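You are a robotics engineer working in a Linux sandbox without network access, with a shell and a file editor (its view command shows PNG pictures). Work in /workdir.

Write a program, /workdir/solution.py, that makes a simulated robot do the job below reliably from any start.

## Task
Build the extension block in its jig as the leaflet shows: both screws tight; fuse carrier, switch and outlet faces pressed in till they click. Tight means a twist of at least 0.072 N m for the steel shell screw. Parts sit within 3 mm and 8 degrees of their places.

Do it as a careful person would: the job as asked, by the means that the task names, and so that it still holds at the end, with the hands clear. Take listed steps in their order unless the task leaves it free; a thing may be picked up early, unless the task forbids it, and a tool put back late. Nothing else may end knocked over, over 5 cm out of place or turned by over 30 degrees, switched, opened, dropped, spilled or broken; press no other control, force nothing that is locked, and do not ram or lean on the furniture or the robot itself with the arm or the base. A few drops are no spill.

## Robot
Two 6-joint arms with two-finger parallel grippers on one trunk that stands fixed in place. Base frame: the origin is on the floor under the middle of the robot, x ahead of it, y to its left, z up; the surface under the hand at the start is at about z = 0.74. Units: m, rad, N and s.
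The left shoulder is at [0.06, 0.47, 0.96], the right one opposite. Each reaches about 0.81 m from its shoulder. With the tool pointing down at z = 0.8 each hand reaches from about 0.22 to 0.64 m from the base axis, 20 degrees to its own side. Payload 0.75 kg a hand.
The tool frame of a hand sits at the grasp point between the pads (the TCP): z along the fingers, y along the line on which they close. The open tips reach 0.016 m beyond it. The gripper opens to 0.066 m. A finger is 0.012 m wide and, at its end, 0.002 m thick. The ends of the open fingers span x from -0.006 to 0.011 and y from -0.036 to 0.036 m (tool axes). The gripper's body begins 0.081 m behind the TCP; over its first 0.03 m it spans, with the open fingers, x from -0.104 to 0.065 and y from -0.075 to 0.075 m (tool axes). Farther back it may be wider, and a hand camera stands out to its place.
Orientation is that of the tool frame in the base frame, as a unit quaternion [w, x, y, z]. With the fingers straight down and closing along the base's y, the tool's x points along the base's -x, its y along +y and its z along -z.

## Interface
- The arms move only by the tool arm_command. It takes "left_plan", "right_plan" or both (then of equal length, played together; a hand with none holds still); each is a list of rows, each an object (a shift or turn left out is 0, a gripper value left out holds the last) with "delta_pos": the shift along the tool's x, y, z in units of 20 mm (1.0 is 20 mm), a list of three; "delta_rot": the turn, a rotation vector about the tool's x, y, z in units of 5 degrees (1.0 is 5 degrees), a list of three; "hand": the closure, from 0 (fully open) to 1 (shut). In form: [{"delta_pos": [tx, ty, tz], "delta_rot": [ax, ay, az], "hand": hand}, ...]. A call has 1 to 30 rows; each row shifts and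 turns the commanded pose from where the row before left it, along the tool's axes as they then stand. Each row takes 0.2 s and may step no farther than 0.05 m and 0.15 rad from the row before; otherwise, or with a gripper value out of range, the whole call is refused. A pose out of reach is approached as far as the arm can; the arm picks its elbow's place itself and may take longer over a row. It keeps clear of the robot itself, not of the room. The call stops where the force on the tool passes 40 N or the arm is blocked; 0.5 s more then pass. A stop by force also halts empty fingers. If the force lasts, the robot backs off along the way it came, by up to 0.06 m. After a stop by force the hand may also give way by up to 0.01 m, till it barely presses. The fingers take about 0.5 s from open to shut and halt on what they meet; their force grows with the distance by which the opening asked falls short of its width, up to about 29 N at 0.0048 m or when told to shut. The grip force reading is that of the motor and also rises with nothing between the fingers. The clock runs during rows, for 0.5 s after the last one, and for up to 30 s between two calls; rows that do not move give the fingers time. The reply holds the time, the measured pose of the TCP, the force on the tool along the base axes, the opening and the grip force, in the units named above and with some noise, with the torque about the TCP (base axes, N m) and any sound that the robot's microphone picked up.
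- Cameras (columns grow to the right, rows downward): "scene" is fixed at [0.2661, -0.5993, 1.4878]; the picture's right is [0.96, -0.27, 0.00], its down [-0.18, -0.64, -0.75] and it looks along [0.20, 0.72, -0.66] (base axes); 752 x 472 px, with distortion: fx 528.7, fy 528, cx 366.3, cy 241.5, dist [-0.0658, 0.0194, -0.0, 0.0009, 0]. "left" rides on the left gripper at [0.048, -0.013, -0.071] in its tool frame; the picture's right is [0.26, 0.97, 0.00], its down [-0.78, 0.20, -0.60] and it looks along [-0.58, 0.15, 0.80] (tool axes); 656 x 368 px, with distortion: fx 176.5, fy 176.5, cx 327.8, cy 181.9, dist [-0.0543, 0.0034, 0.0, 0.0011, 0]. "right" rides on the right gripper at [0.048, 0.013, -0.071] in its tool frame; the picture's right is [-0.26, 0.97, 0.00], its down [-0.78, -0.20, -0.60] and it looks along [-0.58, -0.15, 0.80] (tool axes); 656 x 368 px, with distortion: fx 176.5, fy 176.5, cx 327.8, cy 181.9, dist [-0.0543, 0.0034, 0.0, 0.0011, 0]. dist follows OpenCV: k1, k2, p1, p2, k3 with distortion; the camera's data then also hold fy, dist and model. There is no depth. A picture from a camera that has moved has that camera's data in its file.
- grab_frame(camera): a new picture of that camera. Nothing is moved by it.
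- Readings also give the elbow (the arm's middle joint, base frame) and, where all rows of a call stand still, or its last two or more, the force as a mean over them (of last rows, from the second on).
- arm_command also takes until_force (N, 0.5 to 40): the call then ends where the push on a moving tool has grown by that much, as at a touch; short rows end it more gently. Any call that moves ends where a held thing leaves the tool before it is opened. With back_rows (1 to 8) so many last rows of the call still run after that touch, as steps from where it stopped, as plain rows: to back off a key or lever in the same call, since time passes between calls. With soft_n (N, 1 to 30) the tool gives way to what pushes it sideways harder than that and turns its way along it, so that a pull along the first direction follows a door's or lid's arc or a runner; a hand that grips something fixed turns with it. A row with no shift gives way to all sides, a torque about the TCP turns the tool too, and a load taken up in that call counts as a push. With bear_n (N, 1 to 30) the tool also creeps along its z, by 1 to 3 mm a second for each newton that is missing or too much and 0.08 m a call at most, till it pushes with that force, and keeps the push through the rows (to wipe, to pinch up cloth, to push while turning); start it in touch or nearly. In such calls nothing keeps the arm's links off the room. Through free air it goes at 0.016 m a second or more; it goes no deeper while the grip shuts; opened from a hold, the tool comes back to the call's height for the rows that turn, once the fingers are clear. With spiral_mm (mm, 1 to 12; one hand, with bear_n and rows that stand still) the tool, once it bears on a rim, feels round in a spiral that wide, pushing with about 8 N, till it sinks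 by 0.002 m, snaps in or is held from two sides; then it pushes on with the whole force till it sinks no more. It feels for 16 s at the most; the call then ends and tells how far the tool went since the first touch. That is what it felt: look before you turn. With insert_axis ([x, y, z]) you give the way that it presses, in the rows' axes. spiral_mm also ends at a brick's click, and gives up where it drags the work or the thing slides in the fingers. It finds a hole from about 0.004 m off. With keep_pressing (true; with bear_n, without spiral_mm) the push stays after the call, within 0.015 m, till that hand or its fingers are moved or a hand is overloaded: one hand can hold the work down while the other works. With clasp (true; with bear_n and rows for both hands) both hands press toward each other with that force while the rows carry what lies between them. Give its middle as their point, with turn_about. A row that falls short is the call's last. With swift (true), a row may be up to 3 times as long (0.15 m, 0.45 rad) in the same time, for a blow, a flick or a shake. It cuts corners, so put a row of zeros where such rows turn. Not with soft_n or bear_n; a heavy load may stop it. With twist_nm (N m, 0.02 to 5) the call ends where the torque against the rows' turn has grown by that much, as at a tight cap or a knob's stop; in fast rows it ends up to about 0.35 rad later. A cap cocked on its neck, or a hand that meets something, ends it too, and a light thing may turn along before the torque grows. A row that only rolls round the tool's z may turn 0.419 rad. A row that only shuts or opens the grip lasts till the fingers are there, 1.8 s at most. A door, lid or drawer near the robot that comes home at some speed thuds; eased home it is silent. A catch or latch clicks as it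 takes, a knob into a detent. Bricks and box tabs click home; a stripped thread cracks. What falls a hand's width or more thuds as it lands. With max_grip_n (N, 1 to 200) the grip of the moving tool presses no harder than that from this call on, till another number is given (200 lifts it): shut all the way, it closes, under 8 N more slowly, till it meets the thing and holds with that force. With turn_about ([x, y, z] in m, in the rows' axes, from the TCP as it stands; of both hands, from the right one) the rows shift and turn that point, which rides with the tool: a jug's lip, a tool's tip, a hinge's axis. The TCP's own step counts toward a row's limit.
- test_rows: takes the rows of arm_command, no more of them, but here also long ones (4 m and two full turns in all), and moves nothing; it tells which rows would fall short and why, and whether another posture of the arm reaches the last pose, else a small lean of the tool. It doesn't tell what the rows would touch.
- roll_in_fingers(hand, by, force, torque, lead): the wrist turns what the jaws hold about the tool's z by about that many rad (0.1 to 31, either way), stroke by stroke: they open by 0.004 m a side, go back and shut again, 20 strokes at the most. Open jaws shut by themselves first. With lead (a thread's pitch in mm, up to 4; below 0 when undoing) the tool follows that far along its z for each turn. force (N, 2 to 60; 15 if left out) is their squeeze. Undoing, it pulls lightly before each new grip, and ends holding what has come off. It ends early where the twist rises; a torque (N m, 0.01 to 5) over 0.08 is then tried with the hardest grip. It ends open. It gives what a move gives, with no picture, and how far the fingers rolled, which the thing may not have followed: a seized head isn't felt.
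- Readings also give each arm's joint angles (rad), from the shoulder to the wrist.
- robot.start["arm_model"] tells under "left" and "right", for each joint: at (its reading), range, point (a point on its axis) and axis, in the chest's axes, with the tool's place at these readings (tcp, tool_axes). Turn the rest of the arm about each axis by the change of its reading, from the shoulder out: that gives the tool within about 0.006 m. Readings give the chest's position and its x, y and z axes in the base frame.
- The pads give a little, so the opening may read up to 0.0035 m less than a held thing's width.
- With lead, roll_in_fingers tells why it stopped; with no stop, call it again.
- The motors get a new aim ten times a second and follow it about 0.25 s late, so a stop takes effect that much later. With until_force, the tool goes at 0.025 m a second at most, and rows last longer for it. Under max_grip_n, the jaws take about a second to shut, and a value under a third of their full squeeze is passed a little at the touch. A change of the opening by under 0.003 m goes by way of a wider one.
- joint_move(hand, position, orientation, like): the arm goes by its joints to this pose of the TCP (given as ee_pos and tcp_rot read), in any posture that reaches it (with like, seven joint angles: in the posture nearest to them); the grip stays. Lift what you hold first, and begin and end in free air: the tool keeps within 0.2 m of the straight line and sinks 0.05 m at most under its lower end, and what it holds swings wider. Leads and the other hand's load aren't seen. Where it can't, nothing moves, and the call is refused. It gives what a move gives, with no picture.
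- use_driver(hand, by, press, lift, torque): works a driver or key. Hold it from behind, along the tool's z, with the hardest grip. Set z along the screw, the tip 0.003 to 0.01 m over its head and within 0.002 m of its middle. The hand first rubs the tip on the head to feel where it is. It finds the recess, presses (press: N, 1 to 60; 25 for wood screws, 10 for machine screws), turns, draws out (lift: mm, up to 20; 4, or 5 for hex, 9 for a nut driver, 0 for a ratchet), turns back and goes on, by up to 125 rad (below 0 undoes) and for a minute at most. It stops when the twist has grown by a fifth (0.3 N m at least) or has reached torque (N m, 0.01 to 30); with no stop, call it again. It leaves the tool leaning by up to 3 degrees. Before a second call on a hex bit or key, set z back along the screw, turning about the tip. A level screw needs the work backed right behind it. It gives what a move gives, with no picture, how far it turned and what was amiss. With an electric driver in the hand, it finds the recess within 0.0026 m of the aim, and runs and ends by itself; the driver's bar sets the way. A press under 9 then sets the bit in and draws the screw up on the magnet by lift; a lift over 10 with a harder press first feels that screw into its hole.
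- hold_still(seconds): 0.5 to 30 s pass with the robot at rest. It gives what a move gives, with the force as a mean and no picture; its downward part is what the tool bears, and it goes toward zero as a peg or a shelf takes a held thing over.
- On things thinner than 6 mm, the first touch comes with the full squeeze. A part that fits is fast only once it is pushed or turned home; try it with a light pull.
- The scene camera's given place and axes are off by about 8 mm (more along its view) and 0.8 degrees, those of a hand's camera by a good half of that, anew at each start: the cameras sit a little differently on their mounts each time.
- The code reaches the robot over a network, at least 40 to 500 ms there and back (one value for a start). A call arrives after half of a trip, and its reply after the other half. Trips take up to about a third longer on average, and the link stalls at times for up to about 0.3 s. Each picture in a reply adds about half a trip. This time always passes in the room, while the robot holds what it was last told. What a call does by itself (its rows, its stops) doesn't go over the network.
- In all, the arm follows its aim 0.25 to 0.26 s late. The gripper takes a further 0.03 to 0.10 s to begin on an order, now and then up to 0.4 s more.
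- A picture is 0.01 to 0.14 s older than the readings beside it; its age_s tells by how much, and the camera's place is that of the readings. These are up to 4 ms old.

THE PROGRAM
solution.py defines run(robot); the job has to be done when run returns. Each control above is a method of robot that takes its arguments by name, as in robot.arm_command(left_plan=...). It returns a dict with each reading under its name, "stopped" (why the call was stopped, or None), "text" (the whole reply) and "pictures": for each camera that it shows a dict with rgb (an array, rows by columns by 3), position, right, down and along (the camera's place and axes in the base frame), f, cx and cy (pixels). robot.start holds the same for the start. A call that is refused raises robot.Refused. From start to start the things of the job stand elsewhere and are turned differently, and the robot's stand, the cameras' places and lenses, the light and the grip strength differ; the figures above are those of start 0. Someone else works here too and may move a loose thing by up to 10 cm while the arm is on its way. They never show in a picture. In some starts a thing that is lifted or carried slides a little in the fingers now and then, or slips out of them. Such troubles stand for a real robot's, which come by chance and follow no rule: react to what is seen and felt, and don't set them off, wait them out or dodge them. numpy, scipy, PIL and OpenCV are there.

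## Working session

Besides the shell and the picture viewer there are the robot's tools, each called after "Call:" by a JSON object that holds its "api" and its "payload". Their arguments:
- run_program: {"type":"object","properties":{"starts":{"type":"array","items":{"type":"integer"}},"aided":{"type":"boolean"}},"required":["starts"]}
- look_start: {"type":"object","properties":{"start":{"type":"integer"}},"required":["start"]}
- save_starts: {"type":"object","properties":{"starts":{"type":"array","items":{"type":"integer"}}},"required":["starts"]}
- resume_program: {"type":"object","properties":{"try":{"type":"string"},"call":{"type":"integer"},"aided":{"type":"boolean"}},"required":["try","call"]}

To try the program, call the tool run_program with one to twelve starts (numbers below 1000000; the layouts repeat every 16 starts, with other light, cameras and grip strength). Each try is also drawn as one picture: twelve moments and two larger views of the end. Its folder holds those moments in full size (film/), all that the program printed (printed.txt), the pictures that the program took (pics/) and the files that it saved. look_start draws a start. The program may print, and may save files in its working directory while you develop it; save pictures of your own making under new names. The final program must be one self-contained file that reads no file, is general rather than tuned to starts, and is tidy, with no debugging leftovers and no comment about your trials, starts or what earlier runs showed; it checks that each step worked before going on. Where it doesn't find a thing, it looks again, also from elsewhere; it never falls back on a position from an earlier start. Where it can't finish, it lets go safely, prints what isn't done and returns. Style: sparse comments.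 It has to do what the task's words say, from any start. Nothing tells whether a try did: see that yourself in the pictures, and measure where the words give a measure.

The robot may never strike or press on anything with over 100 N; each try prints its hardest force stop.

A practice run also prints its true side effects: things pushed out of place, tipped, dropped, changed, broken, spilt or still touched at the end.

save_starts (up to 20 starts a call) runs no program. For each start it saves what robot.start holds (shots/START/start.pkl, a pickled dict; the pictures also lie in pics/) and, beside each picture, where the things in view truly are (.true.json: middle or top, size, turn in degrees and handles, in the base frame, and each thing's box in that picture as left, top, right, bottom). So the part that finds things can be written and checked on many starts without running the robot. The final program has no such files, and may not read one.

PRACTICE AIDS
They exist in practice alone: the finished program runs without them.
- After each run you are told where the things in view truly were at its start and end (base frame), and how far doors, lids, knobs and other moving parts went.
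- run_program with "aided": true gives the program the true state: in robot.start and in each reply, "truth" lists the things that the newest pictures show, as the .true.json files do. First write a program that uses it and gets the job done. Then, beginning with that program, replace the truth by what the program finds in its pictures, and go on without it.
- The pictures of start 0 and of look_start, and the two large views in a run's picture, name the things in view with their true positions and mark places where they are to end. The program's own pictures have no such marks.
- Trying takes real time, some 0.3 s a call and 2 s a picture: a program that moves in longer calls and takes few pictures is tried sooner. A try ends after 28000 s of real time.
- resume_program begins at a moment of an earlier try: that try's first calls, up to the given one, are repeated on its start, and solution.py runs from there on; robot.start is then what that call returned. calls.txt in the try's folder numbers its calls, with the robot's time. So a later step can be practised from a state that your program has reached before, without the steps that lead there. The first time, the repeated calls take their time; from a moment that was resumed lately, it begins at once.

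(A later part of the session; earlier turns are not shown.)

```bash
cd /workdir; cat src/80_assembly.py
```

```text
# ---------------------------------------------------------------- putting the parts in

UP = np.array([0, 0, 1, 0])
RUN_UP = np.array([0, 0, .005, .008, 0, .015])
TOUCH = .004
SEARCHES, SCREW_SEARCHES = ((10, 1, 1), (14, 1.5, -1), (18, 2, 1)), ((6, 1.7, 1), (6, 2.6, 1))
TIPS = np.array([.0028, 0, .016])
PRESSES = {SWITCH: (4, 6, 8, 11, 14, 18), FUSE: (4, 6, 8, 11, 14, 18), FACE: (3, 6, 9)}


class Fitting:
    """A held part at its seat. A place is x, y, z and yaw of its foot, from the middle of the seat's rim."""

    def __init__(self, arm, home):
        self.arm, self.part, self.kind = arm, arm.part, arm.part.kind
        self.rim = shifted(home, Z * self.kind.depth)
        self.miss, self.tried = np.zeros(4), []
        above = self.rim @ at(z=12) @ self.part.grip
        for _ in range(3):
            if abs(inverse(arm.side, above)[0] - arm.q[0]) > .0025:
                arm.settle()
                arm.move(above, step=.002)
        arm.settle()
        self.axes = (inv(self.rim) @ arm.T)[:2, :2]
        self.sides = np.sign(self.joints(-UP * TOUCH) - self.joints(UP * .005))

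    def place(self, read=None):
        T = forward(self.arm.side, inverse(self.arm.side, self.arm.read_pose if read is None else read) + self.arm.offset)
        return gap(np.eye(4), inv(self.rim) @ T @ inv(self.part.grip))[[0, 1, 2, 5]]

    def tool(self, place):
        place = place - self.miss
        return self.rim @ pose(rot(Z * place[3]), place[:3]) @ self.part.grip

    def joints(self, place):
        return inverse(self.arm.side, self.arm.without_waist(self.tool(place)))

    def peck(self, place, learn=(.7, .7, 0, .7)):
        """Lifts the part and lets it down again, each joint coming from the same side, so that the miss repeats."""
        arm = self.arm
        top = forward(arm.side, arm.goal)
        top[2, 3] = max(top[2, 3] + .005, self.tool(UP * .004)[2, 3])
        up = arm.line(top, step=.0051, fine=True)
        down = [self.joints(place + UP * height) for height in np.linspace(.009, 0, 5)]
        if arm.play(up + up[-1:] + [down[0] - self.sides * RUN_UP] * 2 + down):
            raise Trouble(f'the {self.kind.name} ran into something')
        landed = self.place()
        self.miss += np.clip(landed - place, [-.004] * 3 + [-.03], [.004] * 3 + [.03]) * learn
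        note('   peck', f4(place), '->', f4(landed), 'miss', f4(self.miss), self.arm.q[0] * 1e3, tz(self))  #D
        return landed

    def snapped(self):
        return self.arm.clicked and self.kind in PRESSES

    def land(self, side):
        """Learns how the pecks miss, and lets the part down beside its seat until it stands."""
        aside = self.kind.aside * [1, side, 0, 0]
        if self.kind is SCREW:
            aside[:2] = aside[0] * unit(self.axes[:, 0])
        self.miss = np.zeros(4)
        for height in .011, .009:
            self.peck(aside + UP * height, learn=(.75, .75, .5, .75))
        for _ in range(4):
            if norm((self.peck(aside + UP * .002) - aside)[:2]) < .0014 or self.snapped():
                break
        if not self.arm.feel_down(.008 + self.kind.depth):
            raise Trouble(f'the {self.kind.name} found no rim')
        if self.kind.long:
            self.arm.stay(2, force=-3 * Z)
        note('   landed', f4(self.place()), tz(self))  #D

    def edge_in(self):
        """A strip is led in by its ribs, but one end stays on a stop; it is edged along until that end drops."""
        arm = self.arm
        entry = here = self.place()
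        for step in range(1, 7):
            if here[2] < max(-.0052, min(entry[2] - .0022, -.0042)) or abs(here[1]) > .0028:
                break
            aside = entry[1] if here[2] < -.0015 else .0009 * (-1) ** step
            spot = np.array([entry[0] - .0013 * step, aside, here[2], entry[3]])
            arm.move(self.tool(spot + UP * .002), self.tool(spot), step=.0015, fine=True)
            arm.move(self.tool(spot - UP * .002), step=.001, force=-3.5 * Z, fine=True)
            here = self.place()
            note('   edge', f4(here), tz(self))  #D
        return here[2] < max(-.0045, min(entry[2] - .0022, -.002)) and abs(here[1]) < .003

    def possible_seats(self, doubt):
        return RANDOM.standard_t(5, (700, 2)) * doubt * (.0007, .0004) @ self.axes.T

    def foot_odds(self, view, seats):
        """For each possible seat, how clearly the picture shows a screw's foot where it would then have to be."""
        feet = apply(self.rim, np.c_[self.place()[:2] - seats, np.zeros(len(seats))])[:, None]
        eye = view.T[:3, 3] - self.rim[:3, 3]
        arc = np.array([level(np.arctan2(eye[1], eye[0]) + angle) for angle in np.linspace(-1.1, 1.1, 9)])
        inner, outer = (sample(view.channel('log'), view.project(feet + arc * radius)) for radius in (.0013, .0029))
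        contrast = np.maximum(outer - inner, 0)
        return np.exp(5 * (contrast / (contrast + .08)).mean(1))

    def seek(self, pecks, seats, odds):
        """Pecks wherever the seat is likeliest, given the misses so far; a peck slides a little outward on the rim."""
        out = (level(self.arm.q[0]) @ self.rim[:3, :3])[:2]
        reach = np.array([out / .55, out[::-1] * [-1, 1] / .32]).T / MM

        def cover(spots):
            return np.exp(-.5 * norm((seats - spots[..., None, :]) @ reach) ** 2)

        covers, touch, dips = cover(seats), TOUCH - .001 * (self.kind is SCREW), int(self.kind is SCREW)
        note('  seats', (odds @ seats / odds.sum() * 1e3).round(1), 'at', f4(self.place()), tz(self))  #D
        for read in self.tried:
            odds *= 1 - .5 * cover(self.place(read)[:2] - out * .0005)
        for k in range(pecks):
            spot = seats[np.argmax(covers @ odds)] + out * .0005
            landed = self.peck(np.r_[spot, -touch, RANDOM.normal() * .002 * (k > 1)])
            if (landed[2] < -.0012 or self.snapped()) and self.sink():
                return True
            dips += landed[2] < -.0012
            if landed[2] > .0015 or dips > 1:
                return False
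            odds *= 1 - .85 * cover(landed[:2] - out * .0005)
            self.tried.append(self.arm.read_pose)

    def sink(self):
        """Lets a part that has found its seat slide down; where it hangs, it is eased up and tried a little aside."""
        arm, way = self.arm, self.kind.depth - self.kind.catch
        entry, last, hangs = self.place(), 0, 0
        while True:
            here = self.place()
            astray = norm((here - entry)[:2]) > .004 or hangs > 8
            if astray or self.snapped() or here[2] < -max(.75 * way, way - .0012):
                return self.snapped() or not astray
            if self.kind is SCREW and hangs > 1 and not -.0065 < here[2] < -.0026:
                return here[2] < -.0065
            if here[2] < last - .001:
                arm.move(self.tool(here - UP * TOUCH), step=.002, fine=True)
            else:
                hangs += 1
                aside = np.r_[level(2.4 * hangs)[:2] * .0012, 0, RANDOM.normal() * .012 * self.kind.long]
                spot = entry + aside + UP * (here[2] - entry[2])
                arm.move(self.tool(spot + UP * .0015), self.tool(spot - UP * .003), step=.0015, fine=True)
            last = min(here[2], last)
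            note('   sink', hangs, f4(self.place()), tz(self))  #D

    def press(self):
        """Pushes harder and harder, until it clicks."""
        arm, start = self.arm, self.arm.T
        for force in PRESSES.get(self.kind, (2, 4) if self.kind.long else (1, 3)):
            if not arm.clicked:
                arm.relax()
                arm.move(shifted(start, Z * (arm.T[2, 3] - start[2, 3] - .002)), step=.001, force=-Z * force, fine=True)
                note('   press', force, f4(self.place()), tz(self), arm.clicked)  #D


class Assembly(Board):
    def fetch(self, part, seat):
        """Picks the part up for its seat; one that lies badly for that is first set down handier."""
        if part.missing:
            self.find(part)
        plan = self.plan_seating(part, seat)
        if part.grip is not None and plan.cost < np.inf:
            return plan
        for _ in range(3):
            note('plan', part.kind.name, plan.cost)  #D
            if plan.cost < {SCREW: 5, STRIP: np.inf}.get(part.kind, 2.5):
                break
            rest = self.plan_rest(part, [seat])
            if rest.cost == np.inf:
                break
            now, part.T = part.T, self.jig @ rest.goal
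            after, part.T = self.plan_seating(part, seat), now
            note('  rest', rest.cost, after.cost)  #D
            if plan.cost < after.cost + 1.5 + .3 * rest.cost + 2 * (part.kind is SCREW) and plan.cost < np.inf:
                break
            self.shift(rest)
            plan = self.plan_seating(part, seat)
        self.pick(plan)
        return plan

    def dropped_in(self, fitting, view):
        """Whether the landed part has met its seat already; if not, it is now known to stand on the rim."""
        arm, kind, here, rim = fitting.arm, fitting.kind, fitting.place(), fitting.rim[2, 3]
        if fitting.snapped() or kind is SCREW and here[2] < -.003:
            return True
        if kind is SCREW:
            arm.holds_at(shifted(view.tool @ inv(arm.part.grip), -here[2] * Z))
            return False
        found = on_rim = self.see_held(arm, view, rim)
        if here[2] < (-.0014 if kind.long else -.0025) and norm(here[:2]) < .004:
            sunk = self.see_held(arm, view, rim + np.clip(here[2], -kind.depth, kind.catch - kind.depth))
            if norm(gap(fitting.rim, sunk.T)[:2]) < .0025:
                found = best_of([on_rim, sunk])
        arm.holds_at(found.T)
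        return found is not on_rim

    def put_in(self, part, seat):
        """Takes a part to its seat and lets it slide in, down to the floor or the catch."""
        plan = self.fetch(part, seat)
        arm, kind = plan.arm, part.kind
        self.carry(arm, plan.goal, kind.depth + .014)
        checkpoint(self, 'carried')  #D
        fitting, arm.clicked = Fitting(arm, self.jig @ plan.goal), False
        for pecks, doubt, side in SCREW_SEARCHES if kind is SCREW else SEARCHES:
            fitting.land(side)
            self.check_hold(arm)
            if kind is STRIP:
                if fitting.edge_in():
                    return fitting
                fitting.peck(UP * .011, learn=0)
                arm.holds_at(self.see_held(arm, self.look(arm, True)).T)
                continue
            view = self.look(arm, True, True)
            if self.dropped_in(fitting, view):
                if fitting.sink():
                    return fitting
                continue
            if part.T[2, 2] < np.cos(9 * DEG):
                break
            seats = fitting.possible_seats(doubt)
            if fitting.seek(pecks, seats, fitting.foot_odds(view, seats) if kind is SCREW else np.ones(len(seats))):
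                return fitting
            if kind is SCREW and fitting.place()[2] < -.001:
                break
        raise Trouble(f'the {kind.name} does not go in')

    def press_top(self, part):
        """Presses on a part in its seat with the shut fingertips; tells whether it clicked."""
        top, obstacles = apply(part.T, part.kind.high * Z), self.obstacles(part)
        poses = [pose(R, top - R @ TIPS) for yaw in range(0, 360, 15) for pitch in (0, 10, 20, 30)
                 for R in [downward(yaw * DEG, pitch * DEG)]]
        options = sorted(((awkwardness(arm.side, T) + .1 * norm(inverse(arm.side, T) - arm.q), arm, T)
                          for arm in self.arms.values() for T in poses), key=lambda option: option[0])
        _, arm, T = min(options[:20], key=lambda option: option[0] + self.crowding(
            option[1], shifted(option[2], .006 * Z), 0, obstacles, (0,))[0])
        self.go(arm, arm.raised(inverse(arm.side, T), T[2, 3] + .03), 0, .012)
        self.take_bearings(arm, True)
        arm.clicked = False
        self.lower(arm, shifted(T, .005 * Z))
        for force in 4, 7, 10, 14, 18:
            if not arm.clicked:
                arm.move(T, step=.001, force=-Z * force, fine=True)
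                note('  top', force, (gap(T, arm.T)[:3] * 1e3).round(1), DEV.robot.rel(part), arm.clicked)  #D
        self.rise(arm, .03)
        return arm.clicked

    def press_again(self):
        """Each part that is in has clicked once more than it has popped; if the count is short, one is loose."""
        parts = [part for part in self.parts if part.kind in PRESSES and part.seat is not None]
        for part in parts:
            if sum(arm.clicks for arm in self.arms.values()) < len(parts):
                with contextlib.suppress(Trouble):
                    self.press_top(part)

    def seat_pose(self, kind, seat):
        return self.jig @ shifted(seat, Z * kind.catch * (kind is SCREW))

    def in_seat(self, kind, T, seat):
        """A picture hardly tells how deep a screw stands in its hole."""
        steps = [gap(self.seat_pose(kind, seat) @ twin, T) for twin in kind.twins]
        if kind is SCREW:
            return norm(steps[0][:2]) < .004 and abs(T[2, 2]) > .95
        return any(norm(step[:3]) < .003 and norm(step[3:]) < 16 * DEG for step in steps)

    def looks_seated(self, part, view, doubt=False):
        """Whether the picture, or in doubt a closer search, shows the part in its seat."""
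        kind, T = part.kind, part.T
        found = self.weigh(kind, T, True, [view], (1, 1, 1, .5, .5, 1))
        note('DONE', kind.name, DEV.robot.rel(part), found.worth, found.score, found.colour, (gap(T, found.T) * 1e3).round(1))  #D
        picture(view, [(kind.shape, found.T)], 'done')  #D
        likely = found.worth > kind.sure - .2 or kind is SCREW and found.colour > .36
        if likely and not doubt:
            return True
        found = self.examine(part, part.centre, True)[0]
        return self.in_seat(kind, found.T, part.seat) if found else likely

    def fit_part(self, part, seat):
        fitting = self.put_in(part, seat)
        arm, kind = fitting.arm, part.kind
        note('IN', kind.name, f4(fitting.place()), tz(fitting))  #D
        if kind is SCREW and fitting.place()[2] < -.014:
            raise Lost('the screw has swung over between the pads')
        fitting.press()
        if kind in (SWITCH, FUSE) and not arm.clicked:
            raise Trouble(f'the {kind.name} does not click')
        self.let_go(arm, push=2.5 * (kind in PRESSES))
        self.rise(arm, .03)
        part.T, part.seat = self.seat_pose(kind, seat), seat
        seated = arm.clicked or self.press_top(part) if kind in PRESSES else self.looks_seated(part, self.look(arm, True))
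        note('SEATED', kind.name, DEV.robot.rel(part), seated)  #D
        if not seated:
            raise Lost(f'the {kind.name} is not in its seat')

    def install(self, kind, seat):
        tried = []
        for attempt in range(8):
            part = min((part for part in self.parts if part.kind is kind and part.seat is None),
                       key=lambda part: min(self.plan_seating(part, seat).cost, 6) + 3 * tried.count(part) + 9 * part.missing
                       + norm(part.centre - (self.jig @ seat)[:3, 3]) - 99 * (part.grip is not None))
            tried.append(part)
            try:
                self.fit_part(part, seat)
                checkpoint(self, kind.name)  #D
                return
            except Trouble as trouble:
                part.seat = None
                if kind is STRIP and any(arm.part and arm.holds() for arm in self.arms.values()):
                    note('TROUBLE', trouble)  #D
                    self.rise(next(arm for arm in self.arms.values() if arm.part), .03)
                    continue
                self.recover(part, trouble)
                if kind is SCREW and not part.missing and self.in_seat(kind, part.T, seat):
                    part.T, part.seat = self.seat_pose(kind, seat), seat
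                    return
                if attempt in (2, 5):
                    self.review(self.parts)
        raise Trouble(f'the {kind.name} could not be put in')
```

```bash
cd /workdir; cat src/87_driver.py
```

```text
# ---------------------------------------------------------------- the last turn, with the screwdriver

BIT = Dark(lathe((.7, 0), (2.2, 2.5), (2.7, 8), (2.7, 13), sides=16))
SHAFT = Shape([lathe((2.9, 13), (2.9, 60), sides=16)])
HEAD = Dark(lathe((4.5, -3.2), (4.5, -1.4), (3, 0), sides=16))
POST = Shape([box(0, 0, 32.7, 32.7, -58, 0)], marks=outline(0, 0, 7.5, 7.5, 0))
ROLL, STAND_DEPTH, HANDLE_WIDTHS = 2.6, .054, (.03, .034)
FINAL_TWIST, MOST_FRICTION = .22, .15  # N m; the wrist's reading needs a wide margin over the 0.072 asked for

# Only the right hand reaches the stand. From behind it reaches the right screw, from the side the left one too.
END_HOLD = Record(grip=pose(downward(0), .165 * Z), at_stand=1.5 * np.pi, at_screw=np.pi + ROLL)
SIDE_HOLD = Record(grip=pose(downward(0, -90 * DEG), .146 * Z), at_stand=70 * DEG, at_screw=33 * DEG)
TOP_GRIP = pose(downward(0), .187 * Z)


def bearing(point, origin):
    return np.arctan2(point[1] - origin[1], point[0] - origin[0])


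def aimed(T, tip, point):
    """The pose nearest to T that has its origin at the tip and its z axis through the point."""
    return pose(rot(np.cross(T[:3, 2], unit(point - tip))) @ T[:3, :3], tip)


class Driving(Screwing):
    def __init__(self, robot):
        super().__init__(robot)
        self.left, self.right = self.arms['left'], self.arms['right']
        self.driver, self.hold = Part(DRIVER, None), END_HOLD

    def obstacles(self, without=None, sunk=0):
        obstacles, T = super().obstacles(without, sunk), self.right.T
        if not self.right.has(DRIVER):
            return obstacles
        return Obstacles(obstacles.blocks + driver(self.held_pose(), 0, 0)[:2]
                         + [block(T, (-28, 14), (-36, 36), (-84, 0)), block(T, (-104, 60), (-70, 70), (-300, -76))])

    def check_driver(self):
        if not self.right.holds(.012):
            raise Lost('the screwdriver has slipped out of the fingers')

    def held_pose(self):
        return self.right.T @ inv(self.driver.grip)

    def tip_is_at(self, tip):
        self.driver.grip = inv(aimed(self.held_pose(), tip, self.right.T[:3, 3])) @ self.right.T

    def standing(self, tip, swing):
        """The driver's pose, swung out of the right arm's plane and leaning as far as the reach asks."""
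        for lean in np.arange(0, 4.5, .5) * DEG:
            T = pose(rot(Z * bearing(tip, SHOULDER['right'])) @ rot(-Y * lean) @ rot(Z * swing), tip)
            if inverse('right', shifted(T, .012 * Z) @ self.hold.grip)[2] > .66:
                break
        return T

    def close_in(self, arm, start, T):
        """Brings the open fingers around the driver's handle and shuts them."""
        self.travel(arm, inverse(arm.side, start), OPEN, .015)
        self.take_bearings(arm)
        for share in .4, .8, 1:
            arm.trim()
            arm.move(nudged(start, gap(start, T) * share), step=.005)
        arm.settle()
        arm.shut(*HANDLE_WIDTHS)
        note('driver', arm.side, arm.width * 1e3, (gap(T, arm.T) * 1e3).round(1), DEV.robot.drv())  #D
        if not arm.holds():
            arm.stay(4, opening=OPEN)
            arm.move(start, step=.006)
            raise Trouble('the fingers did not get around the screwdriver')

    def take_driver(self, hold):
        self.hold = hold
        T = self.standing((self.jig @ DRIVER.seats[0])[:3, 3], hold.at_stand) @ hold.grip
        self.park(self.right)
        self.close_in(self.right, T @ at(z=-70), T)
        self.driver.grip, self.right.part = hold.grip, self.driver
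        self.right.move(shifted(self.right.T, Z * (STAND_DEPTH + .02)), step=.006)

    def bring_driver(self, T):
        """Takes the driver up, across and down to a little above the pose."""
        arm, grip = self.right, self.driver.grip
        self.check_driver()
        self.park(arm)
        arm.settle()
        path = arm.line(self.held_pose() @ at(z=10) @ grip, step=.003, fine=True)
        up, over = (arm.raised(q, self.jig[2, 3] + .08 + grip[2, 3]) for q in (path[-1], inverse(arm.side, T @ grip)))
        if arm.play([*path, *arm.sweep(path[-1], up, .008), up, *arm.sweep(up, over, .02)]):
            raise Trouble('the arm was stopped on its way')
        arm.reset()
        arm.move(T @ at(z=18) @ grip, step=.005)
        self.look(arm)
        arm.trim()
        arm.move(T @ at(z=10) @ grip, step=.003)
        self.check_driver()

    def lookout(self, spot, side):
        """The nearest free place on that side from which the left camera has a low view of the spot and the bit."""
        arm, obstacles = self.left, self.obstacles()
        view, points = arm.view(), spot + fill((-12, 12), (-12, 12), (-4, 36), 50) * MM
        for distance in np.linspace(.09, .26, 4000):
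            R = random_attitude()
            eye = spot + distance * unit(level(side + RANDOM.normal() * .08) + Z * RANDOM.uniform(.55, .85))
            T = pose(R, eye - R @ arm.mount[:3, 3])
            q, view.T = inverse(arm.side, T), T @ arm.mount
            if (unit(spot - eye) @ view.T[:3, 2] > .65 and comfortable(q) and view.sees(points).all()
                    and obstacles.arm_clearance(arm.side, q, hand_points(OPEN)) > .02):
                return q
        raise Trouble('no place to look from')

    def watch(self, mark, spot):
        """A picture from the left hand, set right by the mark that stands at the spot."""
        view, T = self.look(self.left), pose(self.jig[:3, :3], spot)
        shifts = lattice((4, 4, 0), .5) * (1 + (mark is POST))
        T = shifted(T, shifts[np.argmax(edge_match(mark, T, [view], shifts, .9) - (norm(shifts) / shifts.max() / 4) ** 2)])
        found = fit([mark], T, [view], (1, 1, .1, .01, .01, .01), (2, 1.5))
        view.T = shifted(view.T, spot - found.T[:3, 3])
        note('  watch', found.score, ((found.T[:3, 3] - spot) * 1e3).round(1), 'from', ((view.T[:3, 3] - spot) * 1e3).round())  #D
        return view

    def find_bit(self, mark, spot):
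        """Looks at the bit over a mark from three sides and takes note of how the driver sits in the right hand."""
        views = []
        for side in bearing(SHOULDER['left'], spot) + np.array([1, 0, -1]) * (30 if mark is POST else 45) * DEG:
            with contextlib.suppress(Trouble):
                self.travel(self.left, self.lookout(spot, side), OPEN, .017)
                views.append(self.watch(mark, spot))
        if len(views) < 2:
            raise Trouble('the bit cannot be looked at')
        T = self.held_pose()
        for shifts in lattice((24, 24, 6), 1.5), lattice((4, 4, 20), 1) - .012 * Z, lattice((3, 3, 2), .3):
            match = sum(edge_match(shape, T, views, shifts, 1.) for shape in (BIT, SHAFT)) - (norm(shifts) / .06) ** 2
            found = fit([BIT, SHAFT], shifted(T, shifts[match.argmax()]), views, (1, 1, 1, .5, .5, .01), (2, 1.5))
            T = aimed(T, found.T[:3, 3], self.right.T[:3, 3])
        note(' tip', found.score, ((T[:3, 3] - spot) * 1e3).round(1), 'local', (apply(inv(self.right.T), T[:3, 3]) * 1e3).round(1), DEV.robot.drv())  #D
        [picture(view, [(mark, pose(self.jig[:3, :3], spot)), (BIT, found.T), (SHAFT, found.T)], 'bit') for view in views]  #D
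        if found.score < .15:
            raise Trouble('the bit was not found')
        self.tip_is_at(T[:3, 3])
        if T[2, 3] < spot[2] + .001:
            raise Trouble('the screwdriver has slid down in the fingers')

    def set_bit(self, T, depth):
        """Lets the bit down by so much, from a hover right above the pose; returns how deep it has gone."""
        fitting = Fitting(self.right, T)
        fitting.peck(UP * .006, learn=(.75, .75, .4, 0))
        for k in range(9):
            if norm(fitting.peck(UP * .003, learn=(.5, .5, .3, 0))[:2]) < .0007 + .0001 * k:
                break
        self.right.move(fitting.tool(-UP * depth), step=.0015, fine=True)
        note('set', f4(fitting.place()), DEV.robot.drv())  #D
        self.check_driver()
        return -fitting.place()[2]

    def twist(self, arm, T):
        """Presses on the driver and rolls it, step by step; tells whether the wrist has felt the final twist."""
        grip, twists = inv(T) @ arm.T, []
        for angle in np.arange(.15, 2 * ROLL, .15):
            stopped = arm.move(T @ at(z=-1, yaw=-angle) @ grip, force=-4 * Z, fine=True)
            twists.append(arm.reply[arm.side + '_torque'][2])
            astray = stopped or norm(gap(T, arm.T @ inv(grip))[:3] * [1, 1, 2]) > .01
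            tight = twists[-1] - min(np.median(twists), MOST_FRICTION) > FINAL_TWIST
            note('  twist', round(angle / DEG), twists[-1], 'lag', round((inverse(arm.side, arm.aim) - inverse(arm.side, arm.read_pose))[5] * 1e3), ((inv(T) @ arm.T @ inv(grip))[:3, 3] * 1e3).round(1), arm.width * 1e3, DEV.robot.true(SCREW, T)['yaw'], DEV.robot.drv())  #D
            if tight or astray:
                break
        arm.move(T @ at(z=-1, yaw=.08 - angle) @ grip, fine=True)
        return tight and not astray

    def twist_with_left(self, head):
        """The left hand takes the driver's top and turns it, while the right one's fingers stand guard."""
        left, right = self.left, self.right
        right.relax()
        right.stay(1)
        T = aimed(pose(rot(Z * (bearing(head, SHOULDER['left']) + np.pi + ROLL))), head - .0015 * Z, right.T[:3, 3])
        start = min((T @ TOP_GRIP @ at(x, 0, -8) for x in (-45, 45)), key=lambda U: norm(U[:3, 3] - SHOULDER['left']))
        self.close_in(left, start, T @ TOP_GRIP)
        right.stay(3, opening=right.width + .012)
        self.driver.grip, left.part = inv(T) @ left.T, self.driver
        tight = self.twist(left, T)
        tip = (left.T @ inv(self.driver.grip))[:3, 3]
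        right.shut(*HANDLE_WIDTHS)
        self.driver.grip, left.part = self.hold.grip, None
        self.tip_is_at(tip)
        left.relax()
        left.stay(4, opening=OPEN)
        return tight

    def into_stand(self):
        """Lets the driver down into the stand's hole; tells whether it stands on the hole's floor."""
        arm = self.right
        T = self.standing(apply(self.jig @ DRIVER.seats[0], STAND_DEPTH * Z), self.hold.at_stand)
        self.bring_driver(T)
        self.find_bit(POST, T[:3, 3])
        if self.set_bit(T, .005) > .0025:
            for depth in 12, 49:
                arm.move(T @ at(z=-depth) @ self.driver.grip, step=.004)
                note('  down', (gap(T, self.held_pose()) * 1e3).round(1), DEV.robot.drv())  #D
                if gap(self.held_pose(), T)[2] < .6 * depth * MM:
                    return False
            return arm.feel_down(.014)

    def return_driver(self):
        arm = self.right
        for _ in range(10):
            with contextlib.suppress(Trouble):
                if self.into_stand():
                    break
        else:
            print('The screwdriver is not back in its stand.')
        note('returned', DEV.robot.drv())  #D
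        self.let_go(arm, OPEN)
        arm.move(arm.T @ at(z=-70), step=.008)
        note('returned', DEV.robot.drv())  #D

    def drive(self, head):
        """Sets the bit into the head and turns it; tells whether the screw is tight."""
        T = self.standing(head, self.hold.at_screw)
        self.bring_driver(T)
        self.find_bit(HEAD, head)
        self.set_bit(T, .003)
        if self.hold is SIDE_HOLD:
            tight = self.twist_with_left(head)
        else:
            tight = self.twist(self.right, aimed(self.held_pose(), head - .0015 * Z, self.right.T[:3, 3]))
        if tight:
            self.tip_is_at(head - .003 * Z)
        return tight

    def tighten(self, seat):
        """Gives a screw that is finger-tight its last turn; tells whether that worked."""
        tight = False
        for _ in range(5):
            try:
                if not self.right.has(DRIVER):
                    self.take_driver(END_HOLD if seat[0, 3] > 0 else SIDE_HOLD)
                tight = self.drive(apply(self.jig @ seat, (.016 + HEAD_HEIGHT) * Z))
            except Lost:
                note('TROUBLE', traceback.format_exc())  #D
                break
            except Trouble:
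                note('TROUBLE', traceback.format_exc())  #D
                continue
            if tight:
                break
        note('DRIVEN', tight)  #D
        if self.right.has(DRIVER):
            self.return_driver()
        return tight
```

```bash
cd /workdir; cat src/55_finding.py
```

```text
# ---------------------------------------------------------------- finding the parts

# Red over green, blue over green and brightness, as logarithms relative to the mat: their means and spreads.
COLOURS = {
    'mat': ((0, 0, 0), (.045, .035, .45)),
    'bench': ((.26, -.02, .35), (.035, .027, .25)),
    'shade': ((.28, -.04, -.45), (.04, .035, .35)),
    'wood': ((.42, -.27, .1), (.08, .07, .4)),
    'white': ((.23, .02, .72), (.035, .027, .17)),
    'grey': ((.21, .07, -.2), (.04, .035, .33)),
    'slate': ((.23, .06, -.65), (.035, .03, .17)),
    'black': ((.17, .03, -1.1), (.09, .08, .3)),
    'red': ((1.2, -.05, -.5), (.3, .1, .5)),
    'blue': ((-.25, .45, -.1), (.17, .1, .5)),
    'pink': ((.44, .06, .45), (.06, .04, .35)),
    'brass': ((.33, -.65, -.6), (.1, .17, .5)),
}


def tints(view):
    logs = cv2.GaussianBlur(np.log(view.rgb + np.float32(8)), (0, 0), .6)
    raw = cv2.transform(logs, np.array([[1, -1, 0], [0, -1, 1], [1 / 3] * 3]))
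    few = raw[::3, ::3][view.range[::3, ::3] > 0]
    if view.arm.mat_colour is None:
        view.arm.mat_colour = np.median(few[(few[:, 0] < -.07) & (few[:, 1] < .05)], 0)
    mat = few[(np.abs(few - view.arm.mat_colour) < (.06, .06, .6)).all(1)]
    return raw - (np.median(mat, 0) if len(mat) > 300 else view.arm.mat_colour)


def speckle(tint):
    """How much each pixel's surroundings are colourless and vary in every direction, as a screw's do."""
    gy, gx = np.gradient(tint[..., 2])
    a, b, c = (cv2.GaussianBlur(product, (0, 0), 1.5) for product in (gx * gx, gx * gy, gy * gy))
    least = np.maximum((a + c) / 2 - np.hypot((a - c) / 2, b), 0)
    return least / (least + .03 ** 2) / (1 + ((tint[..., 0] - .22) / .1) ** 4 + ((tint[..., 1] - .03) / .08) ** 4)


def chance(view, colours):
    """A picture of how likely each pixel has one of the colours, from 0 to 255."""
    if 'mat' not in view.cache:
        tint = tints(view)
        odds = {name: 1 / (1 + cv2.transform((tint - np.float32(mean)) ** 2, np.array([spread]) ** -2.) / 6) ** 4
                for name, (mean, spread) in COLOURS.items()}
        total = sum(odds.values()) + 1e-5
        view.cache.update({name: (255 * part / total).astype(np.uint8) for name, part in odds.items()})
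        view.cache['redness'] = np.clip(150 * (tint[..., 0] + .5), 0, 255).astype(np.uint8)
    if colours == ['steel'] and 'steel' not in view.cache:
        view.cache['steel'] = (255 * speckle(tints(view))).astype(np.uint8)
    return sum(view.cache[name] for name in colours)


def masked(view, solids, behind=False):
    """The view with the given convex solids blanked out, or only what lies behind them."""
    view = copy.copy(view)
    view.range = view.range.copy()
    for points in solids:
        offset = points - view.T[:3, 3]
        if (offset @ view.T[:3, 2] > .33 * norm(offset)).any():
            hull, cover = cv2.convexHull(view.project(points).round().astype(np.int32)), np.zeros(view.range.shape, np.uint8)
            cv2.polylines(cv2.fillConvexPoly(cover, hull, 1), [hull], True, 1, 3)
            np.minimum(view.range, np.int16(behind * norm(offset.mean(0)[:2]) / MM), view.range, where=cover > 0)
    return view


def presence(kind, views, points):
    """How well the views agree that each point (an array of rows and columns) has the kind's colour."""
    total, weight = 0, 2.5
    for view in views:
        uv = view.project(points)
        near = view.sees(points, uv) * .32 / norm(points - view.T[:3, 3]) ** 2
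        total = total + near * sample(chance(view, kind.colours), uv, cv2.INTER_LINEAR) / 255
        weight = weight + near
    return total / weight


def peaks(kind, image, cell):
    """Where a map of the kind's colour looks like the kind seen from above."""
    if kind is not UPPER:
        return cv2.GaussianBlur(image, (0, 0), .15 * kind.size / cell)
    best = 0
    for yaw in np.arange(0, 360, 6) * DEG:
        kernel = np.zeros((65, 65))
        for points, sign in (kind.inner, 1), (kind.outer, -1):
            index = (points @ rot(Z * yaw).T / cell).round().astype(int) + 32
            np.add.at(kernel, (index[:, 1], index[:, 0]), sign / len(points))
        best = np.maximum(best, cv2.filter2D(cv2.GaussianBlur(image, (0, 0), .8), -1, kernel))
    return best


def agreement(kind, T, views):
    """How much more of the kind's colour lies within its outline than around it; likewise the redness of its patches."""
    sums = np.zeros((4, 2))
    for view in views:
        ray = unit(apply(T, kind.middle) - view.T[:3, 3])
        u = unit(np.cross(ray, T[:3, np.argmax(kind.high - kind.low)] + 1e-3))
        axes = np.array([u, np.cross(ray, u)])
        flat = (kind.outer @ T[:3, :3].T) @ axes.T
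        grid = np.stack(np.meshgrid(*np.linspace(flat.min(0), flat.max(0), 36).T), -1).reshape(-1, 2)
        points = apply(T, kind.middle) + grid @ axes
        points = points[view.sees(points)]
        if len(points) < 30:
            continue
        origin = apply(inv(T), view.T[:3, 3])
        rays = unit(apply(inv(T), points) - origin)
        depth = kind.shape.cast(origin, rays)[0]
        uv, weight = view.project(points)[None], norm(origin) ** -2
        groups = [(depth < 9, depth == 9, kind.colours)]
        if kind.patches:
            hits = (origin + rays * depth[:, None]) / MM
            on = np.any([((hits > patch.min(0)) & (hits < patch.max(0))).all(1) for patch in kind.patches], 0)
            groups.append((on, ~on & (depth < 9), ['redness']))
        for k, (inside, outside, colours) in enumerate(groups):
            values = sample(chance(view, colours), uv, cv2.INTER_LINEAR)[0] / 255
            sums[2 * k:2 * k + 2] += [[weight * values[where].sum(), weight * where.sum()] for where in (inside, outside)]
    means = sums[:, 0] / (sums[:, 1] + 1e-9)
    return means[0] - means[1], np.clip((means[2] - means[3]) / kind.contrast, -.3, 1)


def best_of(fits):
    return max(fits, key=lambda found: found.worth, default=None)


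def flat_poses(kind):
    if kind is SCREW:
        return [np.eye(3), rot(Y * 81.5 * DEG), rot(Y * np.pi)]
    sides = [rot(X * np.pi / 2), rot(Y * np.pi / 2)] + [rot(-X * np.pi / 2), rot(-Y * np.pi / 2)] * (kind is SLEEVE)
    return [np.eye(3), rot(X * np.pi)] + sides[:{FACE: 0, UPPER: 0, STRIP: 1}.get(kind, 4)]


class Finder(Survey):
    def __init__(self, robot):
        super().__init__(robot)
        self.parts = []

    def resting(self, kind, R, spots):
        """The heights of a part's middle at which it touches the board or the bench."""
        rims = np.vstack([fill(*zip(solid.min(0), solid.max(0)), 14 if kind.size < .1 else 30) for solid in
                          kind.shape.solids]) * MM if kind is not SCREW else kind.shape.corners
        points = (rims - kind.middle) @ np.swapaxes(R, -1, -2) + (spots * [1, 1, 0])[..., None, :]
        ground = self.jig[2, 3] - BOARD_THICKNESS * MM * (inside_board(apply(inv(self.jig), points)) < .0025)
        return (ground - points[..., 2]).max(-1)

    def guesses(self, kind, views, spot, loose):
        """Poses near the spot that fill the space of the kind's colour, found by random climbing."""
        cell = np.clip(kind.size / 50, .0015, .004)
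        reach = .62 * kind.size + .014
        low = np.r_[spot[:2] - reach, self.jig[2, 3] - .013]
        shape = (np.array([2 * reach, 2 * reach, .08 if loose else .058]) / cell).astype(int)
        cells = low + cell * np.moveaxis(np.indices(shape), 0, -1)
        volume = presence(kind, views, cells.reshape(shape[0], -1, 3)).reshape(shape)
        probes = np.vstack([kind.inner, kind.outer])
        weights = np.r_[np.full(len(kind.inner), 1 / len(kind.inner)), np.full(len(kind.outer), -1 / len(kind.outer))]

        def rate(R, p):
            rest = self.resting(kind, R, p)
            p[..., 2] = np.maximum(p[..., 2], rest) if loose else rest
            index = np.clip((probes @ np.swapaxes(R, -1, -2) + (p - low)[..., None, :]) / cell + .5, 0, shape - 1)
            return volume[tuple(np.moveaxis(index.astype(int), -1, 0))] @ weights

        def turns(vectors):
            return Rotation.from_rotvec(vectors.reshape(-1, 3)).as_matrix().reshape(*vectors.shape, 3)

        flats = flat_poses(kind)
        tips = flats + [np.eye(3)] * 2 + flats[1:] * loose
        sector = np.tile(np.arange(4), len(tips))
        tilting = np.repeat(np.arange(len(tips)) >= len(flats), 4)
        lean = np.c_[tilting, tilting, 0 * tilting][:, None] * min(.45, .025 / kind.size)
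        size = (len(sector), 70, 3)
        R = (turns(RANDOM.normal(size=size) * lean)
             @ turns(Z * (sector[:, None, None] + RANDOM.random(size)[..., :1]) * np.pi / 2) @ np.repeat(tips, 4, 0)[:, None])
        p = spot + RANDOM.normal(size=size) * (.003 + .06 * kind.size)
        for scale in np.geomspace(1, .1, 10):
            score = rate(R, p)
            pick = np.arange(len(R)), score.argmax(1)
            R, p, score = R[pick], p[pick], score[pick]
            noise = RANDOM.normal(size=(2, len(R), 24, 3)) * scale * (np.arange(24) > 0)[:, None]
            found = sorted(zip(score, tilting, R, p), key=lambda entry: .03 * entry[1] - entry[0])
            R = turns(noise[0] * (lean * .5 + Z * min(.35, .03 / kind.size))) @ R[:, None]
            p = p[:, None] + noise[1] * (.003 + .03 * kind.size)
        poses = []
        for score, tilted, R, p in found:
            T = pose(R, p - R @ kind.middle)
            if score > max(.7 * found[0][0], .05) and not any(
                    norm(gap(T, other @ twin)[3:]) < .25 and flat != tilted for other, flat in poses for twin in kind.twins):
                poses.append((T, not tilted))
        return poses[:8]

    def weigh(self, kind, T, flat, views, spread=None):
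        """Fits a guess to the edges and rates it."""
        spread = spread or ((3, 3, .6, .3, .3, 8) if flat else (3, 3, 2, 8, 8, 8))
        found = fit([kind.shape], T, views, spread, (3, 2, 1.5), pivot=kind.middle)
        found.colour, patch = agreement(kind, found.T, views)
        found.flat = flat
        found.worth = (found.score + .7 * found.colour + .3 * patch + .02 * np.round(found.T[2, 2])
                       + (.15 * flat - 2.5 * max(.3 - found.colour, 0) if kind is SCREW else .1 * flat))
        return found

    def flat_guesses(self, kind, views, spot):
        """For each way of lying flat near the spot, the poses whose edges match best."""
        for tip in flat_poses(kind):
            options = []
            for yaw in np.arange(0, 360 / (len(kind.twins) if abs(tip[2, 2]) > .9 else 1), min(15, .6 / kind.size)) * DEG:
                R, middles = rot(Z * yaw) @ tip, spot + lattice((9, 9, 0), 1.5)
                middles[:, 2] = self.resting(kind, R, middles)
                T = pose(R, spot - R @ kind.middle)
                match = edge_match(kind.shape, T, views, middles - spot, 1.2)
                options.append((match.max(), shifted(T, middles[match.argmax()] - spot)))
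            options.sort(key=lambda option: -option[0])
            yield from [T for _, T in options[:3]]

    def leaning_guesses(self, kind, T):
        centre = apply(T, kind.middle)
        for angle, way in itertools.product((15, 32), np.arange(0, 360, 45) * DEG):
            R = rot(level(way) * angle * DEG) @ T[:3, :3]
            yield pose(R, np.r_[centre[:2], max(centre[2], self.resting(kind, R, centre))] - R @ kind.middle)

    def identify(self, kind, views, spot, loose=False, misses=()):
        """The best pose for a part of the kind near the spot, or None; poses at which a grip has failed count less."""
        points = spot + lattice([kind.size * .4 / MM] * 2 + [0], kind.size * .4 / MM)
        sights = [view.sees(points).mean() ** 2 / norm(view.T[:3, 3] - spot) for view in views]
        views = [views[k] for k in np.argsort(sights)[::-1] if sights[k] > .1][:7]
        if len(views) < 2:
            return None

        def rate(T, flat):
            found = self.weigh(kind, T, flat, views if kind is SCREW else views[:4])
            found.worth -= .08 * sum(norm(apply(found.T, kind.middle) - miss) < .005 for miss in misses)
            return found

        best = best_of([rate(T, flat) for T, flat in self.guesses(kind, views, spot, loose)])
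        if best and .35 < best.worth < 1.25 and kind is not UPPER:
            centre = apply(best.T, kind.middle)
            best = best_of([best] + [rate(T, True) for T in self.flat_guesses(kind, views[:3], centre)])
            propped = loose or abs(inside_board(apply(inv(self.jig), centre))) < kind.size / 2
            for _ in range(2):
                if propped and best.worth < 1.12 and kind is not SCREW:
                    best = best_of([best] + [rate(T, False) for T in self.leaning_guesses(kind, best.T)])
        if best and self.walls().distances(apply(best.T, kind.middle[None])).min() > .004 + .1 * kind.size:
            return best

    def walls(self, parts=()):
        return Obstacles([b for b in self.furniture() if b.name in ('leaflet', 'neighbour')] + [p.block() for p in parts]
                         + [block(self.home, (-770, BENCH_END), (-400, 400), (-12, 40))])

    def screened(self, kind, views, others, spot=None):
        """The views without what could be taken for the kind, unless it lies under the spot."""
        solids = [solid for part in others for solid in part.solids() if part.kind is kind or kind in (SLEEVE, SCREW)]
        if kind in (UPPER, SLEEVE, SCREW):
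            solids += [apply(self.jig, solid * MM) for solid in (slab(220, 56, 6, 0, 18), box(-100, 0, 10, 10, 0, 27),
                                                                 box(79, 0, 10, 10, 0, 27))]
        solids += [apply(self.jig, LABEL * MM)] * (kind is SCREW)
        if spot is not None:
            solids = [solid for solid in solids if not ((solid.min(0) < spot) & (spot < solid.max(0)))[:2].all()]
        tall = [apply(frame, solid * MM) for frame, x, y in ((self.jig, 237, -107), (self.home, 334, 24))
                for solid in (box(x, y, 30, 30, 0, 58), box(x, y, 32, 32, 108, 208))]
        views = [masked(masked(view, solids), tall, True) for view in views]
        for view in views:
            view.board = inv(self.jig)
        return views

    def detect(self, kind, views, others, count, loose=False, margin=-12):
        """The likeliest parts of a kind in the views, the best first."""
        cell = 2 if kind is SCREW else 4
        xs, ys = (np.arange(low - margin, high + margin, cell) for low, high in AREA)
        ground = apply(self.home, np.stack([*np.meshgrid(xs, ys), np.zeros((len(ys), len(xs)))], -1) * MM)
        ground[..., 2] -= BOARD_THICKNESS * MM * (inside_board(apply(inv(self.jig), ground)) < 0)
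        views, found = self.screened(kind, views, others), []
        heights = {SCREW: (.004, .017), UPPER: (.011, .022)}.get(kind, (.012,)) + (.025, .034) * loose
        layers = [peaks(kind, presence(kind, views, ground + Z * h), cell * MM) for h in heights]
        score, layer = np.max(layers, 0), np.argmax(layers, 0)
        walls = self.walls(others)
        for _ in range(count + 10):
            peak = np.unravel_index(score.argmax(), score.shape)
            spot = ground[peak] + Z * heights[layer[peak]]
            if score[peak] < .05 or sum(f.worth > kind.sure for f in found) >= count or len(found) > count + 3:
                break
            score[norm(ground - ground[peak]) < .008 + .25 * kind.size] = 0
            best = self.identify(kind, views, spot, loose) if walls.distances(spot[None]).min() > -.002 else None
            if best:
                found.append(best)
            if best and best.worth > kind.sure - .25:
                views = [masked(view, Part(kind, best.T).solids()) for view in views]
                score[norm((ground - apply(best.T, kind.middle))[..., :2]) < .5 * kind.size] = 0
        return sorted(found, key=lambda f: -f.worth)

    def shell(self):
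        return CLOSED if any(part.kind is UPPER and part.seat is not None for part in self.parts) else LOWER

    def look(self, arm, exact=False, again=False):
        """A close picture, in which the board, or the shell alone, tells where the hand truly is."""
        view = arm.look()
        if arm.part:
            arm.part.T = view.tool @ inv(arm.part.grip)
        clear = [masked(view, [solid for part in self.parts if part.kind is not UPPER or part.seat is None
                               for solid in part.solids()])]
        shell, pivot, T = self.shell(), apply(inv(self.jig), apply(view.tool, .02 * Z)), self.jig
        exact = exact and len(shell.edges(T, clear[0]).points) > 150
        if not (exact and again):
            T = fit([MAT_SHAPE], T, clear, (2, 2, 1.2, .25, .25, .25), (8, 5), pivot=pivot).T
            found = fit([MAT_SHAPE, shell], T, clear, (1.5, 1.5, 1, .2, .2, .2), (4, 3, 2), pivot=pivot)
            T = found.T
        if exact:
            shifts = lattice((2, 2, 1) if again else (6, 6, 2), 1)
            T = shifted(T, shifts[(edge_match(shell, T, clear, shifts, 1., 200) - (norm(shifts) / .04) ** 2).argmax()])
            found = fit([shell], T, clear, (2, 2, 2, .6, .6, .6), (3, 2, 1.5, 1.5, 1.2), pivot=pivot)
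            T = found.T
        arm.correct(wrap(inverse(arm.side, self.jig @ inv(T) @ view.tool) - view.read_q))
        before = view.tool  #D
        arm.locate(view)
        note('   look', found.score, int(found.count), (gap(before, view.tool) * 1e3).round(1))  #D
        picture(view, [(MAT_SHAPE, self.jig), (shell, self.jig)], 'look')  #D
        return view

    def others(self, part):
        return [other for other in self.parts if other is not part]

    def inspect(self, spot, reach, distances):
        """Pictures of a spot's surroundings from three sides."""
        arm = self.nearest_arm(spot)
        points = np.r_[spot[:2], self.jig[2, 3] + .008] + lattice((reach, reach, 0), reach / 2)
        return [self.look(arm) for _ in self.tour(arm, points, 3, distances, .03)]

    def examine(self, part, spot, loose):
        """Identifies the part from close by; a doubtful fit gets more pictures."""
        kind, views = part.kind, []
        spot = np.r_[spot[:2], min(spot[2], self.jig[2, 3] + .025)]
        for _ in range(2):
            views += self.inspect(spot, 400 * kind.size + 8, (.12 + .3 * kind.size, .17 + .3 * kind.size))
            found = self.identify(kind, self.screened(kind, views, self.others(part), spot), spot, loose, part.misses)
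            note('  find', kind.name, found and (found.worth, found.score, found.colour), found and DEV.robot.err(kind, found.T))  #D
            [picture(view, [(kind.shape, found.T)], 'find') for view in views[-3:] if found]  #D
            if not found:
                break
            spot = apply(found.T, kind.middle)
            if not kind.sure - .35 < found.worth < kind.sure - .05:
                break
        return found, views

    def find(self, part, views=(), spots=None):
        """Looks for a part until close pictures confirm it: where it was, then around there, then everywhere."""
        kind, views, loose = part.kind, list(views), not views
        spots, tried, fits = [part.centre] if spots is None else spots, [], []
        for scope in 'near', 'wide', None:
            for spot in spots:
                found, close = self.examine(part, spot, loose)
                if found and found.worth > kind.sure - .13:
                    return part.place(found.T)
                views, tried, fits = views + close, tried + [spot], fits + [found] * bool(found)
            if scope == 'near':
                views += self.inspect(part.centre, 120, (.17, .28))
            elif fits and best_of(fits).worth > kind.sure - .25:
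                break
            elif scope == 'wide':
                views = [self.look(arm) for arm in self.arms.values() for _ in self.tour_half(arm)]
            spots = [apply(found.T, kind.middle) for found in self.detect(kind, views, self.others(part), 1, loose, 0)
                     if found.worth > kind.sure - .45] if scope else []
            spots = [spot for spot in spots if all(norm(spot - old) > .008 for old in tried)][:2 + (scope == 'wide')]
        if not fits or best_of(fits).worth < kind.sure - .35:
            part.missing = True
            raise Trouble(f'the {kind.name} was not found')
        part.place(best_of(fits).T)

    def take_stock(self):
        doubts = []
        for kind in FACE, FUSE, SWITCH, STRIP, UPPER, SLEEVE, SCREW:
            count = len(kind.seats)
            found = self.detect(kind, self.views, self.parts, count)
            spare = [apply(f.T, kind.middle) for f in found[count:count + 2]]
            for k in range(count):
                part = Part(kind, found[k].T if k < len(found) else self.jig @ at(*FREE_MIDDLE))
                self.parts.append(part)
                note('stock', kind.name, k < len(found) and (round(found[k].worth, 2), found[k].flat), DEV.robot.err(kind, part.T))  #D
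                if k >= len(found) or found[k].worth < kind.sure or part.T[2, 2] < .99:
                    doubts.append((part, [part.centre] + spare))
        for view in self.views:
            view.cache.clear()
        for part, spots in doubts:
            with contextlib.suppress(Trouble):
                self.find(part, self.views, spots)
        self.views = []

    def review(self, parts):
        """Looks whether the loose parts still lie where they did, and finds those that don't."""
        loose, views = [part for part in parts if part.seat is None and not part.missing], []
        for arm in self.arms.values():
            points = np.array([part.centre for part in loose if self.nearest_arm(part.centre) is arm])
            if len(points):
                views += [self.look(arm) for _ in self.tour(arm, points, min(1 + len(points) // 2, 3), (.18, .3), .04)]
        for part in loose:
            seen = agreement(part.kind, part.T, self.screened(part.kind, views, self.others(part), part.centre))[0]
            note('review', part.kind.name, seen, DEV.robot.err(part.kind, part.T))  #D
            if seen < .12:
                with contextlib.suppress(Trouble):
                    self.find(part)
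```

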